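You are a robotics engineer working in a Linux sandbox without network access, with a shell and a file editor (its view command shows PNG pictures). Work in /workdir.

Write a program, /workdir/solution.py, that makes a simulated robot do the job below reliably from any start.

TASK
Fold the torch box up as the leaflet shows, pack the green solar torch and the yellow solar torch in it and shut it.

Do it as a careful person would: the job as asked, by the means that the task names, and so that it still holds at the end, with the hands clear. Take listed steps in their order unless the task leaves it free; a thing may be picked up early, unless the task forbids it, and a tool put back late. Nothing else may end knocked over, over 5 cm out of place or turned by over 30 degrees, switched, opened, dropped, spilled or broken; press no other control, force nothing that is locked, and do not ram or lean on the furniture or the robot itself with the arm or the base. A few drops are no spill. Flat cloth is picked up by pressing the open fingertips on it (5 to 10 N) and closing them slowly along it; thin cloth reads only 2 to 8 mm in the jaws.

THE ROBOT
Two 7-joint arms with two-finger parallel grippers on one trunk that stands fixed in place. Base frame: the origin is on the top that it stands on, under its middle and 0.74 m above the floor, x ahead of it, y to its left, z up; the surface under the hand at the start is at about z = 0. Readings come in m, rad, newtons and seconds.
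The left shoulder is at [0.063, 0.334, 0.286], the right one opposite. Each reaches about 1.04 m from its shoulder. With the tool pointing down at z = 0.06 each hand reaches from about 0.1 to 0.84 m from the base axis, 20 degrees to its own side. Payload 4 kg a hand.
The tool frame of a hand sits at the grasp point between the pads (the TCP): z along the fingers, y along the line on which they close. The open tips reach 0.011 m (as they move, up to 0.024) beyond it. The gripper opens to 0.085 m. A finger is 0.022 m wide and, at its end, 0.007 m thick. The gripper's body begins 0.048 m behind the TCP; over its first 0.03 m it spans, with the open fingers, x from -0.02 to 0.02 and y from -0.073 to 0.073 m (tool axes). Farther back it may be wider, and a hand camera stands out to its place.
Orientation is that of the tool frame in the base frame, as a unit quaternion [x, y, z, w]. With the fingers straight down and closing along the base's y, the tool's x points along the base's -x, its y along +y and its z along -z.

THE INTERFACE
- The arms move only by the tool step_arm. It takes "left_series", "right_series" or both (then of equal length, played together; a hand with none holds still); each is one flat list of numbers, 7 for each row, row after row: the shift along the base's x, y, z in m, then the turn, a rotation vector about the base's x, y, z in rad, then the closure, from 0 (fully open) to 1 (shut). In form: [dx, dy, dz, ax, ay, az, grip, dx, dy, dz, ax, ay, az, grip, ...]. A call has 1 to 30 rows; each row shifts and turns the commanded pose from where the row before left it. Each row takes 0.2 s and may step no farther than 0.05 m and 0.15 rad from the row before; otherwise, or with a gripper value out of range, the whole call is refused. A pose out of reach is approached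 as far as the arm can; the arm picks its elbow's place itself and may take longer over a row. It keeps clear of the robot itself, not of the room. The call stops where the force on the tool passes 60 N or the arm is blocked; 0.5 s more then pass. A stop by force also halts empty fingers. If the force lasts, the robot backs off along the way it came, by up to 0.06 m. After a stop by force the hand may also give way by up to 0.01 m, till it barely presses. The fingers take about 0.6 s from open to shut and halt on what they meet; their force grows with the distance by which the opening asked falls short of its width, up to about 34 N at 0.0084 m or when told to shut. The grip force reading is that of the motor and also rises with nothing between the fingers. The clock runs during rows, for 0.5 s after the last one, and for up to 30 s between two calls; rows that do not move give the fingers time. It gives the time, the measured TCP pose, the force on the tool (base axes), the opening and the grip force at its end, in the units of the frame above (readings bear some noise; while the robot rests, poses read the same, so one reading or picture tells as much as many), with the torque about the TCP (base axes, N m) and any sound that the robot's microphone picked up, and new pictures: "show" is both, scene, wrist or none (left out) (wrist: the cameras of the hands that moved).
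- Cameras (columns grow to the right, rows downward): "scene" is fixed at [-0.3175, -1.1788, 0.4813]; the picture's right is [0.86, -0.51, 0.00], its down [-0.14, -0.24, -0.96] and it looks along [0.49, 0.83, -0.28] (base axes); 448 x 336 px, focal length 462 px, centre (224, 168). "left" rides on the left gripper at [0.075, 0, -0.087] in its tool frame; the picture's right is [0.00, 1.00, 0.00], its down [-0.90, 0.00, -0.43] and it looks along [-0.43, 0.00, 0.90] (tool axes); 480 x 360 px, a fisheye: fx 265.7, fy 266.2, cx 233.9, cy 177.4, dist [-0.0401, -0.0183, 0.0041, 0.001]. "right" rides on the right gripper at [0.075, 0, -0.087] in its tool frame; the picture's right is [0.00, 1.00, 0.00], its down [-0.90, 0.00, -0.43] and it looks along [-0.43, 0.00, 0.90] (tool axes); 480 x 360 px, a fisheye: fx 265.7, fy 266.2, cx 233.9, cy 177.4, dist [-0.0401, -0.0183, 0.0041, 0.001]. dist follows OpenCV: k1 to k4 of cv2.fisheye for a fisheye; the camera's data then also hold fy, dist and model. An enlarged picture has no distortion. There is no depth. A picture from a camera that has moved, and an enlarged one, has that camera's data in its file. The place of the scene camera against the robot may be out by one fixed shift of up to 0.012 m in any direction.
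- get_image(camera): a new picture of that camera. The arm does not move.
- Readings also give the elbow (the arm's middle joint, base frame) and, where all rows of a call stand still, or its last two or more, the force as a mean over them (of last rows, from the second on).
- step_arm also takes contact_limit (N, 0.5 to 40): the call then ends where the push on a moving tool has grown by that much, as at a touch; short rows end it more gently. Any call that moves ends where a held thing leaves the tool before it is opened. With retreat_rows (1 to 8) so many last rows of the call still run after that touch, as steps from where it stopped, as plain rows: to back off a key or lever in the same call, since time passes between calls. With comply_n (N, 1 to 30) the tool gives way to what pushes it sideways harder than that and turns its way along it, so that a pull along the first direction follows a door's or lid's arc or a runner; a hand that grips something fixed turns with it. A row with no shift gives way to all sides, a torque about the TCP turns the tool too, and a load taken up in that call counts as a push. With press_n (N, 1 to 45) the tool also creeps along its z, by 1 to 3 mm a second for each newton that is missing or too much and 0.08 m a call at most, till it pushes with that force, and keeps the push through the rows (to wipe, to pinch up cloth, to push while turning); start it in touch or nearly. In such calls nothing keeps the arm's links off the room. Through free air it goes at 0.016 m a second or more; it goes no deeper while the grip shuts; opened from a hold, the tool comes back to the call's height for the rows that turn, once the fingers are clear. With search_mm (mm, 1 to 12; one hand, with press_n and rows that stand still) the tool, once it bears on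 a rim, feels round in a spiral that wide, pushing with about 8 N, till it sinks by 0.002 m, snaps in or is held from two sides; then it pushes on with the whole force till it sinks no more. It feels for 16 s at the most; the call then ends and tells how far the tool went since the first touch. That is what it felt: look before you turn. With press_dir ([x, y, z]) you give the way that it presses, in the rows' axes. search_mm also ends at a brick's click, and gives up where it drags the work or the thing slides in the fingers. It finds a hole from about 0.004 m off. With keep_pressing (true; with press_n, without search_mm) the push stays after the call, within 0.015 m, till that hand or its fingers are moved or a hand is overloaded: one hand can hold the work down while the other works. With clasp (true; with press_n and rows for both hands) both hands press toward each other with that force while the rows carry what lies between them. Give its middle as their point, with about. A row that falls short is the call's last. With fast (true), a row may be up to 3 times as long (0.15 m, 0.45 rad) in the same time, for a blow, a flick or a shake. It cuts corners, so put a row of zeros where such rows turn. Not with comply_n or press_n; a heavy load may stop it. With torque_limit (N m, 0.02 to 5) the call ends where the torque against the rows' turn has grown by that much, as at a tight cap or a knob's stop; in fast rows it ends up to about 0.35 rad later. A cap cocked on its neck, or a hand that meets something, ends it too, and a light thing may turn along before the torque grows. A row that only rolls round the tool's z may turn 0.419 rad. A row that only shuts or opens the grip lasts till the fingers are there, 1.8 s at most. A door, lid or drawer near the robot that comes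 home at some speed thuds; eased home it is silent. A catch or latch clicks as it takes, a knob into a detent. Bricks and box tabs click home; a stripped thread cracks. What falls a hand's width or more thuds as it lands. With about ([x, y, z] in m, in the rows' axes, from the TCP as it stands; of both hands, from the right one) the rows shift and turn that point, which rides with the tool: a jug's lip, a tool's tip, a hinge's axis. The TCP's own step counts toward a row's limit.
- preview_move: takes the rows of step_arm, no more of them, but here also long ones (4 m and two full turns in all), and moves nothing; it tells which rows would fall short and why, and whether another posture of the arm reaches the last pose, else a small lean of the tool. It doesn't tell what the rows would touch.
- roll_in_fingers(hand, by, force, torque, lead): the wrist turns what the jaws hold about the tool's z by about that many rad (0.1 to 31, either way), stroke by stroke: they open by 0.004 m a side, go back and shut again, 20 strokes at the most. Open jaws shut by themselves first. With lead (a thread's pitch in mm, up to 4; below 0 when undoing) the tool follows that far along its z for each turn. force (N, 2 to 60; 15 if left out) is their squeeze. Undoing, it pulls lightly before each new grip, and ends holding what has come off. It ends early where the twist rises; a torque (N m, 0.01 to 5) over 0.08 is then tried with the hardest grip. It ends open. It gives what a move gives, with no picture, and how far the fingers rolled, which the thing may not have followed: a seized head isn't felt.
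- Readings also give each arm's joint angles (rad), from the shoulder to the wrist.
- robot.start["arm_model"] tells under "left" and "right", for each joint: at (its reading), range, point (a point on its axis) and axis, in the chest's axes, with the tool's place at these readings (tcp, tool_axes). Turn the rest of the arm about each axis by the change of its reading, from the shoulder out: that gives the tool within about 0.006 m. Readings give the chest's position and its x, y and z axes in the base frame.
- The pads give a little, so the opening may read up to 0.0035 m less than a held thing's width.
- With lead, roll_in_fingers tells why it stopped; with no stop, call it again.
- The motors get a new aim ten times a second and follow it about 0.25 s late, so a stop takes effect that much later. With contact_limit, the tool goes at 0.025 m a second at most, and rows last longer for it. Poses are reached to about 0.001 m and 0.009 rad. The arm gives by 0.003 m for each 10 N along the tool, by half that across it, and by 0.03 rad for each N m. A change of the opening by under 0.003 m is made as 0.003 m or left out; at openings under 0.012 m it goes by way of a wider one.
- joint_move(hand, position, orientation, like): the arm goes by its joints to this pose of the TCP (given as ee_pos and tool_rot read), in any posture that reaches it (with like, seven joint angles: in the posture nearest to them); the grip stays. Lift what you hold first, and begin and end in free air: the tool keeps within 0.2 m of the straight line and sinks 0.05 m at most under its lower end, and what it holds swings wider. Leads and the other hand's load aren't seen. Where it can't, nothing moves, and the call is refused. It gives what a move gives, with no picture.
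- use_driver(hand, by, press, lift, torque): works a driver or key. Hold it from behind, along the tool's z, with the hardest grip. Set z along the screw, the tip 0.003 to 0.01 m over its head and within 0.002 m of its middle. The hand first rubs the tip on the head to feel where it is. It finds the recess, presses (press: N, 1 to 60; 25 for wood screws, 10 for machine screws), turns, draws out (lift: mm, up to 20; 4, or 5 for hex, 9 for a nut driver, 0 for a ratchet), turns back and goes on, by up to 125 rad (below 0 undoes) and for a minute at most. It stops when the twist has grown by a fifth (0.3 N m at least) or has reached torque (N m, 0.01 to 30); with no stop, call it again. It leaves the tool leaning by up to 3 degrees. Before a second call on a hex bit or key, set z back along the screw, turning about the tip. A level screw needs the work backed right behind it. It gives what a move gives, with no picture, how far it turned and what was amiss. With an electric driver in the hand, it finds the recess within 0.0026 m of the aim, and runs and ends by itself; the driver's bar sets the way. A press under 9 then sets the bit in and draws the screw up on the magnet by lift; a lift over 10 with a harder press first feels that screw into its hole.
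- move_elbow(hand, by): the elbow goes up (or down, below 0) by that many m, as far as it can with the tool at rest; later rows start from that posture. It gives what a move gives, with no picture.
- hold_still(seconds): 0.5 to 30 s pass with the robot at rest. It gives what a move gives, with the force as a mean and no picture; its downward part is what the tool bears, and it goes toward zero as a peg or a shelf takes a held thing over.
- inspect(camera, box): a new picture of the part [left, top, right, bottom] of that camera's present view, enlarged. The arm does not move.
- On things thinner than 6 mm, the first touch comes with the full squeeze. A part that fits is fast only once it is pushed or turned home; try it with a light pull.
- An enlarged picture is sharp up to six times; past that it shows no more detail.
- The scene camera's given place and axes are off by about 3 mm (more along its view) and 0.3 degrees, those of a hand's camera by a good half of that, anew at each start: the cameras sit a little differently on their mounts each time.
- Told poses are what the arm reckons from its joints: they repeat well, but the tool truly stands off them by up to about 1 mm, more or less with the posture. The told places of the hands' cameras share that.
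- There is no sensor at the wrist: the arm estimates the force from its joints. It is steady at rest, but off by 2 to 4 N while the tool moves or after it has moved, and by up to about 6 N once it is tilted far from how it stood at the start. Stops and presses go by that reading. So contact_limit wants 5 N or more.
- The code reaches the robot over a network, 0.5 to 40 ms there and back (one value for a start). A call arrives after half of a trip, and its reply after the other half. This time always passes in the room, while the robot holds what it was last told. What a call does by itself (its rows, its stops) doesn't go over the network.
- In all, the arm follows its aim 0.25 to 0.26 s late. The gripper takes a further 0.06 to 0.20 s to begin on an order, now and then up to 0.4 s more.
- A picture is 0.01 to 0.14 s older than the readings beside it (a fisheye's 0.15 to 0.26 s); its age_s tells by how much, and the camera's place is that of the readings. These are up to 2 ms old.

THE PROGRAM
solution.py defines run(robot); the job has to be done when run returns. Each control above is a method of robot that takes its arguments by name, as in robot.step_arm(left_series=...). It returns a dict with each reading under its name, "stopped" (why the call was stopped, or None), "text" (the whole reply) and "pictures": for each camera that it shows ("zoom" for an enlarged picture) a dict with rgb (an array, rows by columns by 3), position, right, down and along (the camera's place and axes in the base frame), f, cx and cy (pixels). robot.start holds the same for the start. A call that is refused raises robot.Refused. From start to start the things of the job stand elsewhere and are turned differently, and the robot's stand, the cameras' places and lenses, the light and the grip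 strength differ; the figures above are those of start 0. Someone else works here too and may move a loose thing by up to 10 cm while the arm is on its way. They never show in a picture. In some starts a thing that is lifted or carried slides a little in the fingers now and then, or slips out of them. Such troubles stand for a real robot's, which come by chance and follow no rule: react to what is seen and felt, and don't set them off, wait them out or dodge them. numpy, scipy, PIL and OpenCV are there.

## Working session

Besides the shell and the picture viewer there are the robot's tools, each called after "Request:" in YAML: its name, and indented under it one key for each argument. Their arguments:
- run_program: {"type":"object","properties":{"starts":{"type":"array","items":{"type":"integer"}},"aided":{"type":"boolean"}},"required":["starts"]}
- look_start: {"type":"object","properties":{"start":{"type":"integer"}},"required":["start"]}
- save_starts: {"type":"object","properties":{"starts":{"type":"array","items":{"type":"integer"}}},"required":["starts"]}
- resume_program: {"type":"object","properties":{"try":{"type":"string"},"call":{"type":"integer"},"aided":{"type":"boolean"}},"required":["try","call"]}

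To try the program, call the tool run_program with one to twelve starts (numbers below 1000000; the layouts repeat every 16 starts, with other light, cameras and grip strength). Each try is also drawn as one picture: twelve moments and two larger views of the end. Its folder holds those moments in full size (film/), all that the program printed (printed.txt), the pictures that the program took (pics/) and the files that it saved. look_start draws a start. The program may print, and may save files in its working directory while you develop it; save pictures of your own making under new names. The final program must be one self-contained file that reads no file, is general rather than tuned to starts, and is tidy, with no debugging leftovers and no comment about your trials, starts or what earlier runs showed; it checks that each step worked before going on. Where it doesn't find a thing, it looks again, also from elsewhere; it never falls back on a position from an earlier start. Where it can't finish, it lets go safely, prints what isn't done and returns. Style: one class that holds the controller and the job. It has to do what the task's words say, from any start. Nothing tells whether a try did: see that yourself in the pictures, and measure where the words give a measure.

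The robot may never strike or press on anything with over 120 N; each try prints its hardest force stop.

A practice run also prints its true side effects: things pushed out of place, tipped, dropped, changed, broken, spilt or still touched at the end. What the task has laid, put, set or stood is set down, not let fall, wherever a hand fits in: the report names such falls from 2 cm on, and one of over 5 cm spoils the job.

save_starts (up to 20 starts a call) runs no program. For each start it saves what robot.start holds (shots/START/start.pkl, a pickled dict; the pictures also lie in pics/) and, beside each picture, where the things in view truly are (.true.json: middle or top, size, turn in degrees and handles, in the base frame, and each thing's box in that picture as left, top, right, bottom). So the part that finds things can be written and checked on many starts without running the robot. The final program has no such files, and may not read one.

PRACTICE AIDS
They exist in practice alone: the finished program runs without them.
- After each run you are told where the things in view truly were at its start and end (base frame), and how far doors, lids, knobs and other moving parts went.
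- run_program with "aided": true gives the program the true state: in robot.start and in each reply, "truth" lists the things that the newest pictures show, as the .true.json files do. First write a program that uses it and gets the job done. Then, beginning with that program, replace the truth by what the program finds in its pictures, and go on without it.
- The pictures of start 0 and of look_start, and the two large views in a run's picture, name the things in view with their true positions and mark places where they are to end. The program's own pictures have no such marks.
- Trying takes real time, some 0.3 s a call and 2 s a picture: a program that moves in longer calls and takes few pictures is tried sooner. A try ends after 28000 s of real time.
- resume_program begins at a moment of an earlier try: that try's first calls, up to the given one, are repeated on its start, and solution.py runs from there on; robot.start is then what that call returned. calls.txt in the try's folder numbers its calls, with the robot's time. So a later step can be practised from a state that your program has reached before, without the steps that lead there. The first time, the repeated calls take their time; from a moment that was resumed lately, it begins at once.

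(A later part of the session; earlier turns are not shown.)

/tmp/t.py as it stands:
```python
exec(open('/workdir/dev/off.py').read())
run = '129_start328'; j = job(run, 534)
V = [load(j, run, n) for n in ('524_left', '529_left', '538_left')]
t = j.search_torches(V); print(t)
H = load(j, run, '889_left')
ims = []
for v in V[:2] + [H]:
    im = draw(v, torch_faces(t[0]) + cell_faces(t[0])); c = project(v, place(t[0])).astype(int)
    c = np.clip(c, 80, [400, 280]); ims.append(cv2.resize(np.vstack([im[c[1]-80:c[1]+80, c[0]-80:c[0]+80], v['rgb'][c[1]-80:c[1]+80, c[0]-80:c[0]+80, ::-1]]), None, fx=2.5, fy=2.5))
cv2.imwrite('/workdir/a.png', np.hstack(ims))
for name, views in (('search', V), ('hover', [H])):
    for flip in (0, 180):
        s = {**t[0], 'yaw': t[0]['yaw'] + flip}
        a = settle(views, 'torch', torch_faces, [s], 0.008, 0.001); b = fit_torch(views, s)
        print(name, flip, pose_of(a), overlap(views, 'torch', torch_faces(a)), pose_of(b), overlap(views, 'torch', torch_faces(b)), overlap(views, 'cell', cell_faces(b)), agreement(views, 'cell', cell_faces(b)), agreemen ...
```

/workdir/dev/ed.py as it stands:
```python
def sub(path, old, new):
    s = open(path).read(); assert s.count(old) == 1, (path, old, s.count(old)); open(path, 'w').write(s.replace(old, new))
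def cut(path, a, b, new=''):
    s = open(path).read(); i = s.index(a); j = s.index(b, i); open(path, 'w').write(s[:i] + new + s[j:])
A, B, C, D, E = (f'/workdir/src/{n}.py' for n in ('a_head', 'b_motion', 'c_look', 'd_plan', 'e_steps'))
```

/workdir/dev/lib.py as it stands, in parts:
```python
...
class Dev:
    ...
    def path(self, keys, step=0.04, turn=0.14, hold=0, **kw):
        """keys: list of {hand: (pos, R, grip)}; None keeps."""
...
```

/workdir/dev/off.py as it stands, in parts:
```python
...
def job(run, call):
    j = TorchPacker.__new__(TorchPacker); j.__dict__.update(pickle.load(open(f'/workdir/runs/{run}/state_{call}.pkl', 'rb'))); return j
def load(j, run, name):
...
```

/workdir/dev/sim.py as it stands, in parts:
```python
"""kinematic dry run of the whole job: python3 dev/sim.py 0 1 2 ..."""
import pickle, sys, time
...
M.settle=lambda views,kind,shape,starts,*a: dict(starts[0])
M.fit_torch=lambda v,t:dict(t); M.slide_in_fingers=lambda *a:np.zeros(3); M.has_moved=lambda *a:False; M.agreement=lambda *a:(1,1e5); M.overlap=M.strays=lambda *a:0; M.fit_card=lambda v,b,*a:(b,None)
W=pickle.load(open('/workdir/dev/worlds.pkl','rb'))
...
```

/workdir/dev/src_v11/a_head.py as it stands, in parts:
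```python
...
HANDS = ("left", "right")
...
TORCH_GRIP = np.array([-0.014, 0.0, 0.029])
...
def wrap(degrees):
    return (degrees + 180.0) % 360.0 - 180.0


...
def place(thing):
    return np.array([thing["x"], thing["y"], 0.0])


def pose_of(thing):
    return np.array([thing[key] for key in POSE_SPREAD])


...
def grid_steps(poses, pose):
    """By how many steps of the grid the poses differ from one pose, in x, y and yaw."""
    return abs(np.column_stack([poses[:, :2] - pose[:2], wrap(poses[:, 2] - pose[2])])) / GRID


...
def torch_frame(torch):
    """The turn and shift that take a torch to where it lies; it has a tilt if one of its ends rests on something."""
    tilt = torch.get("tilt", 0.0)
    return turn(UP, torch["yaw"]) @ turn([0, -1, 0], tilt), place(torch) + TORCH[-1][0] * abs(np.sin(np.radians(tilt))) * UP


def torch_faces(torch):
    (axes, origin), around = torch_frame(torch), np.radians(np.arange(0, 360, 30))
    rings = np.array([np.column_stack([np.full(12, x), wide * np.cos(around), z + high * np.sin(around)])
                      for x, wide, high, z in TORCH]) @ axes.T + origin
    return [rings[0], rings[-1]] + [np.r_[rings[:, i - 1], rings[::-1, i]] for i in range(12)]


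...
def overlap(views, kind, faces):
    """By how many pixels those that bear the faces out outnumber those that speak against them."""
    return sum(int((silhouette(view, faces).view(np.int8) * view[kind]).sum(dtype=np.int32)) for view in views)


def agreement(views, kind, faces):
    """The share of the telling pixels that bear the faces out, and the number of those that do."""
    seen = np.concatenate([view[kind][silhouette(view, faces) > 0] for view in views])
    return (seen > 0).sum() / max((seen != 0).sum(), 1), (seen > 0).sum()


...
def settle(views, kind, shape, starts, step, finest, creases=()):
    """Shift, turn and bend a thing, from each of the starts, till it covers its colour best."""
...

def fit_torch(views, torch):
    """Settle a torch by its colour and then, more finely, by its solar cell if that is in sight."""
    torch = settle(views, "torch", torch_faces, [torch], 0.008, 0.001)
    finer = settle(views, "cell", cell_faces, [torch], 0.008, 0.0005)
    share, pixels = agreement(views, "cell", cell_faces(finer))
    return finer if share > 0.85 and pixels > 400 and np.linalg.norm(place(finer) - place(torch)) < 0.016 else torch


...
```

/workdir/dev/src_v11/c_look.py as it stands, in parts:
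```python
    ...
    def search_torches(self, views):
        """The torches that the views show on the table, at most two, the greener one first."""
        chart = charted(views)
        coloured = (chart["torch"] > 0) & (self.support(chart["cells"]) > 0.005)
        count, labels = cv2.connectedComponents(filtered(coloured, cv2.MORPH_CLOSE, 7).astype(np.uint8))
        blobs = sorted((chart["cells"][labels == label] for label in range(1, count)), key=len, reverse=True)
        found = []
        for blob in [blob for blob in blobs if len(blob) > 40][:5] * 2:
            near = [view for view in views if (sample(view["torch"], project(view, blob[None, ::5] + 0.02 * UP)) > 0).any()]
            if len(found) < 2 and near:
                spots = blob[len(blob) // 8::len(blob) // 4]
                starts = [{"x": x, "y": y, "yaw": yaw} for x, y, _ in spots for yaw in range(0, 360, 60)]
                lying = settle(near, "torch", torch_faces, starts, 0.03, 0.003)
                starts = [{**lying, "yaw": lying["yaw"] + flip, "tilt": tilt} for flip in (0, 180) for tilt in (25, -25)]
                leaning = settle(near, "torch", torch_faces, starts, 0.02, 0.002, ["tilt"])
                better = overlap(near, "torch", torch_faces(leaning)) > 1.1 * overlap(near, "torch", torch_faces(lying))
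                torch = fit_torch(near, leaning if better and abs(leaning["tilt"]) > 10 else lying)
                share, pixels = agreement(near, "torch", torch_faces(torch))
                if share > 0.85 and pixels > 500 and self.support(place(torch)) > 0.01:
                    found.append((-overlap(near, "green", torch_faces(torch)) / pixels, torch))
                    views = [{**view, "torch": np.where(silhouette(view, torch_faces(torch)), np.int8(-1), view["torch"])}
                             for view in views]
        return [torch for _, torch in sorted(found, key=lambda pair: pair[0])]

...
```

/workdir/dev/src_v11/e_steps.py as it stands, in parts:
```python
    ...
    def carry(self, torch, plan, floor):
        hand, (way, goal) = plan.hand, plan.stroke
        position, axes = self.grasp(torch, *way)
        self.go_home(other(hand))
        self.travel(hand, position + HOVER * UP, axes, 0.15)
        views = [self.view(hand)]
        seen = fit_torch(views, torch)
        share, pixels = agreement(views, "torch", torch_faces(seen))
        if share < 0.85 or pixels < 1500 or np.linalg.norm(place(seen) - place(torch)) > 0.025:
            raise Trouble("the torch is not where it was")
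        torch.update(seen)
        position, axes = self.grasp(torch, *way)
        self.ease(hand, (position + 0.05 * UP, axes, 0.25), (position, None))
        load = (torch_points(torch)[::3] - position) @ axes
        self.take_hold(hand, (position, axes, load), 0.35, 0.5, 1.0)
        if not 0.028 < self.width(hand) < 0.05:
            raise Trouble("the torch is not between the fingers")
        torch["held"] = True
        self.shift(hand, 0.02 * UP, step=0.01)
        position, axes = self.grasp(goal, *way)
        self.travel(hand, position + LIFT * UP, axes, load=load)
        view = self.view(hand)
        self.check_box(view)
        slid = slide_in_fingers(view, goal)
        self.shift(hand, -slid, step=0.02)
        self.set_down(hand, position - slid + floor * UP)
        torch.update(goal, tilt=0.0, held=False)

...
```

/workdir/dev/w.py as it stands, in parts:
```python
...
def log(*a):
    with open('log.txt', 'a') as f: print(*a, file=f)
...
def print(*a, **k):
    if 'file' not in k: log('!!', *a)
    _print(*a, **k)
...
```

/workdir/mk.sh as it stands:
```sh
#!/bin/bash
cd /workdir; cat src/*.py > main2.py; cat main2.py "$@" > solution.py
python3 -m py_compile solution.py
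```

View /workdir/a.png

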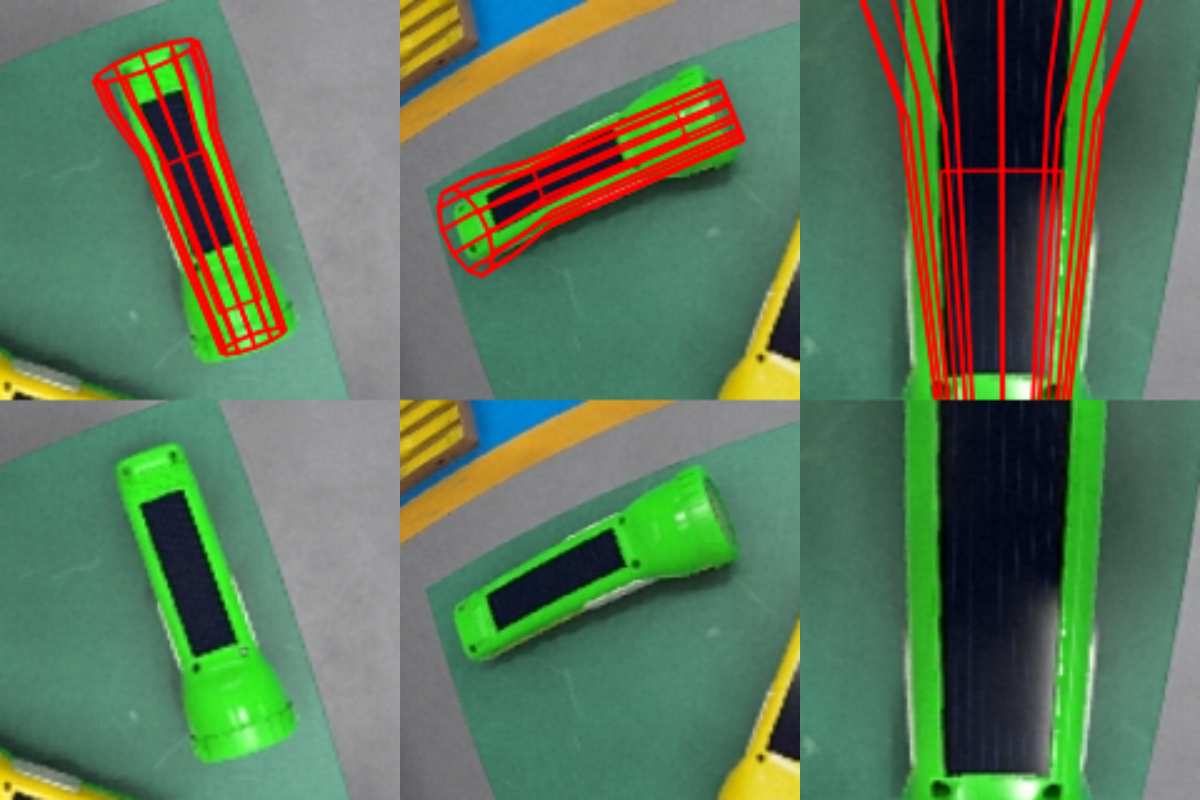

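```bash
cd /workdir && export OMP_NUM_THREADS=1 OPENBLAS_NUM_THREADS=1 && PYTHONPATH=dev python3 - <<'E'
from ed import *
sub(A, '''def fit_torch(views, torch):
    """Settle a torch by its colour and then, more finely, by its solar cell if that is in sight."""
    torch = settle(views, "torch", torch_faces, [torch], 0.008, 0.001)
''', '''def either_way(torch):
    """A torch as it is thought to lie, and with head and tail swapped."""
    return [torch, {**torch, "yaw": torch["yaw"] + 180, "tilt": -torch.get("tilt", 0.0)}]


def fit_torch(views, *starts):
    """Settle a torch by its colour and then, more finely, by its solar cell if that is in sight."""
    torch = settle(views, "torch", torch_faces, starts, 0.008, 0.001)
''')
sub(C, '''                lying = settle(near, "torch", torch_faces, starts, 0.03, 0.003)
                starts = [{**lying, "yaw": lying["yaw"] + flip, "tilt": tilt} for flip in (0, 180) for tilt in (25, -25)]
''', '''                lying = fit_torch(near, *either_way(settle(near, "torch", torch_faces, starts, 0.03, 0.003)))
                starts = [{**way, "tilt": tilt} for way in either_way(lying) for tilt in (25, -25)]
''')
sub(C, '''                torch = fit_torch(near, leaning if better and abs(leaning["tilt"]) > 10 else lying)
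''', '''                torch = fit_torch(near, leaning) if better and abs(leaning["tilt"]) > 10 else lying
''')
sub(E, '''        seen = fit_torch(views, torch)
        share, pixels = agreement(views, "torch", torch_faces(seen))
        if share < 0.85 or pixels < 1500 or np.linalg.norm(place(seen) - place(torch)) > 0.025:
''', '''        seen = fit_torch(views, *either_way(torch))
        share, pixels = agreement(views, "torch", torch_faces(seen))
        if share < 0.85 or pixels < 1500 or grid_steps(pose_of(seen)[None], pose_of(torch)).max() > 1.2:
''')
sub('dev/sim.py', "M.fit_torch=lambda v,t:dict(t)", "M.fit_torch=lambda v,t,*a:dict(t)")
E
./mk.sh dev/w.py; python3 /tmp/t.py | head -1
cat > /tmp/t2.py <<'E'
exec(open('/workdir/dev/off.py').read())
import glob, re
for d in sorted(glob.glob('/workdir/runs/12[389]_*'))[int(sys.argv[1])::2]:
    run = os.path.basename(d)
    states = sorted(int(re.search(r'state_(\d+)', f)[1]) for f in glob.glob(d + '/state_*.pkl'))
    j = job(run, states[1])
    if not hasattr(j, 'casts'): j.casts = {h: np.ones((1, 3)) for h in HANDS}
    names = sorted((n[:-4] for n in os.listdir(d + '/pics') if n.endswith('.png') and not n.startswith('000')), key=lambda n: int(n.split('_')[0]))
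    calls = [int(l.split()[0]) for l in open(d + '/calls.txt') if 'get_image' in l]
    V = [load(j, run, n) for n, c in zip(names, calls) if c <= states[1]][-10:]
    t = j.search_torches(V)
    out = [np.r_[1000 * (place(a) - place(b))[:2], wrap(a['yaw'] - b['yaw']), a.get('tilt', 0)].round(1) for a, b in zip(t, j.torches)]
    # hover views: the picture just before each grasp
    res = []
    for m in re.finditer(r'#(\d+) grasp \w+ w=\S+ \[(.*?)\]', open(d + '/log.txt').read()):
        c = max(i for i, c in enumerate(calls) if c <= int(m[1])); v = [load(j, run, names[c])]; p = np.array(m[2].split(), float)
        s = settle(v, 'torch', torch_faces, [dict(x=p[0], y=p[1], yaw=y) for y in range(0, 360, 30)], 0.016, 0.002)
        s = fit_torch(v, *either_way(s)); o = fit_torch(v, either_way(s)[1])
        ax, org = torch_frame(s)
        res.append('%.2f/%.2f(%.0fmm)' % (agreement(v, 'torch', torch_faces(s))[0], overlap(v, 'torch', torch_faces(o)) / overlap(v, 'torch', torch_faces(s)), 1000 * np.linalg.norm((org + ax @ TORCH_GRIP - p)[:2])))
    print(run, *out, *res, flush=True)
E
python3 /tmp/t2.py 0 > /tmp/a0.txt 2>&1 & python3 /tmp/t2.py 1 > /tmp/a1.txt 2>&1; wait; sort /tmp/a0.txt /tmp/a1.txt
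```

```text
[{'x': np.float64(0.16117028950801782), 'y': np.float64(0.580218831866519), 'yaw': np.float64(-89.4), 'tilt': -0.0}, {'x': np.float64(0.04285707772150786), 'y': np.float64(0.4875773681027152), 'yaw': np.float64(139.39999999999998)}]
123_start257 [-1.  -1.3  0.   0. ] [0. 0. 0. 0.] 0.95/0.79(0mm) 0.95/0.77(1mm) 0.96/0.79(0mm)
123_start260 [0. 0. 0. 0.] [0. 0. 0. 0.] 0.95/0.79(0mm) 1.00/0.71(0mm) 0.96/0.81(1mm)
123_start263 [-0.5  0.2 -0.4  0. ] [ 0.1 -0.1  0.3  0. ] 0.97/0.76(1mm) 0.99/0.75(0mm)
123_start264 [0.5 1.3 1.7 0. ] [0.7 0.5 0.4 0. ] 1.00/0.74(1mm) 1.00/0.72(1mm) 1.00/0.71(1mm) 1.00/0.85(1mm)
123_start269 [-0.1  0.2  0.4  0. ] [-0.7 -0.8  0.4  0. ] 0.95/0.80(1mm) 0.97/0.77(1mm) 0.95/0.76(1mm) 0.97/0.76(1mm)
123_start270 [0. 0. 0. 0.] [0. 0. 0. 0.] 1.00/0.73(1mm) 1.00/0.81(1mm) 0.96/0.78(0mm) 0.96/0.78(0mm)
128_start288 [-0.7  1.  -0.4  0. ] [-2.8  1.7 -2.6  0. ] 1.00/0.72(1mm) 0.95/0.77(1mm) 1.00/0.73(0mm)
128_start291 [0.  0.  1.6 0. ] [0. 0. 0. 0.] 1.00/0.79(1mm) 1.00/0.80(1mm) 0.95/0.76(1mm) 0.95/0.79(0mm)
128_start296 [ 0.7 -0.9  0.8  0. ] [ 0.3 -1.   0.1  0. ] 0.98/0.62(1mm)
128_start299 [-0.7 -0.   0.   0. ] [ 0.2 -0.5  0.2  0. ] 0.98/0.76(0mm) 0.96/0.76(1mm) 0.98/0.76(1mm)
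128_start302 [0. 0. 0. 0.] [ 0.  -0.3  0.   0. ] 1.00/0.73(1mm) 1.00/0.81(0mm) 0.96/0.76(0mm) 0.97/0.77(1mm)
128_start309 [0.7 1.  0.8 0. ] [-1.1 -2.4 -0.4  0. ] 1.00/0.73(0mm) 0.96/0.76(1mm) 0.95/0.76(1mm) 0.96/0.76(1mm)
129_start305 [ 0.1 -0.5  0.   0. ] [ 0.4 -0.9  0.4  0. ] 0.97/0.76(0mm) 0.95/0.77(1mm) 0.98/0.75(1mm)
129_start308 [-0.6  1.3  1.1  0. ] [-1.3 -1.2  1.5  0. ] 0.97/0.75(1mm) 1.00/0.73(0mm) 0.98/0.78(1mm)
129_start311 [-0.2  1.7 -0.4  0. ] [ 0.2  0.  -0.8  0. ] 0.96/0.76(0mm) 0.97/0.77(0mm)
129_start312 [-0.3  0.7 -1.5  0. ] [ 1.1 -2.   0.1  0. ] 0.99/0.71(1mm) 1.00/0.72(1mm) 1.00/0.66(1mm) 1.00/0.88(1mm)
129_start317 [1.2 0.2 0.  0. ] [ 0.9 -0.5 -0.4  0. ] 0.96/0.80(2mm) 0.96/0.78(0mm) 0.96/0.76(0mm) 0.97/0.78(0mm)
129_start328 [-1.8  1.2  0.7  0. ] [0.4 0.4 0.8 0. ] 0.99/0.59(1mm) 0.99/0.76(17mm) 1.00/0.73(0mm) 1.00/0.71(0mm) 1.00/0.85(2mm)
```

```bash
cd /workdir && ./mk.sh && cp -r src dev/src_v12 && cp solution.py dev/final_v12.py; sed -n '/def share/,/def station/p' solution.py; python3 -m pyflakes solution.py 2>&1 | head; grep -n -E "open\(|pickle|truth|import " solution.py; awk 'length>140' solution.py | wc -l; wc -l solution.py
```

```text
    def share(self, strokes, helps=None, card=None, joins=0.0, chained=True, hands=HANDS):
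        """The plan with the most room: a hand, one of the strokes (cost, keys, details), and one of the helps for the other.

        The helper stays at home till the share joins of the stroke is done. card holds the points that the card will fill."""
        best, best_score, start, entry = None, -1.0, None, None
        chance = np.random.default_rng(self.attempt)
        for hand in hands:
            resting = self.shape(other(hand), [self.home(other(hand))])[0][0] + BERTH
            partners = None if helps else [(AMPLE, 0.0, None, resting)]
            for cost, keys, details in strokes:
                cost += chance.uniform(0, 0.003 * self.attempt)
                if AMPLE - cost <= best_score:
                    continue
                spread = [keys[i] for i in np.unique(np.linspace(0, len(keys) - 1, 14).round().astype(int))]
                filled, slack = self.shape(hand, [(keys[0][0] + HOVER * UP, *keys[0][1:])] + spread, chained)
                early, late = (part.reshape(-1, 4) for part in np.split(filled + BERTH, [int(joins * len(filled))]))
                slack = min(slack.min(), AMPLE, gap(resting, early) if joins else AMPLE)
                if slack <= SCANT or slack - cost <= best_score:
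                    continue
                if partners is None:
                    partners = self.stands(other(hand), helps(), cKDTree(card[(card[:, 2] > 0.012) & (joins == 0)]))
                for pin_slack, pin_cost, pin, pin_filled in partners:
                    if min(pin_slack, AMPLE) - pin_cost - cost <= best_score:
                        break
                    room = min(slack, pin_slack, gap(pin_filled, late))
                    if room > SCANT and room - pin_cost - cost > best_score:
                        best = Plan(room, hand, details, pin, np.vstack([early, late, pin_filled]))
                        best_score, start, entry = room - pin_cost - cost, keys[0], keys[int(joins * len(keys))]
        if not best:
            return None
        hand, helper = best.hand, other(best.hand)
        if helps and not self.reaches(helper, best.pin, entry if joins else self.home(hand)):
            elsewhere = [option for option in helps() if np.linalg.norm(option[1][0] - best.pin[0]) > 0.05]
            return self.share(strokes, lambda: elsewhere, card, joins, chained, hands)
        if not self.reaches(hand, start, best.pin if helps and not joins else self.home(helper)):
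            return self.share(strokes, helps, card, joins, chained, [helper] if helper in hands else [])
        return best

    def reaches(self, hand, key, other_key):
        """Whether there is a way from home to over a key while the other hand stands at its own."""
        goal = key[0] + HOVER * UP, *key[1:]
        return self.route(hand, self.home(hand), goal, self.shape(other(hand), [other_key])[0][0]) is not None

    def station(self, favourite):
python3.13: No module named pyflakes
2:import collections
3:import contextlib
4:import functools
5:import itertools
6:import re
8:import cv2
9:import numpy as np
10:from scipy.ndimage import minimum_filter
11:from scipy.spatial import cKDTree
12:from scipy.spatial.transform import Rotation
0
1741 solution.py
```

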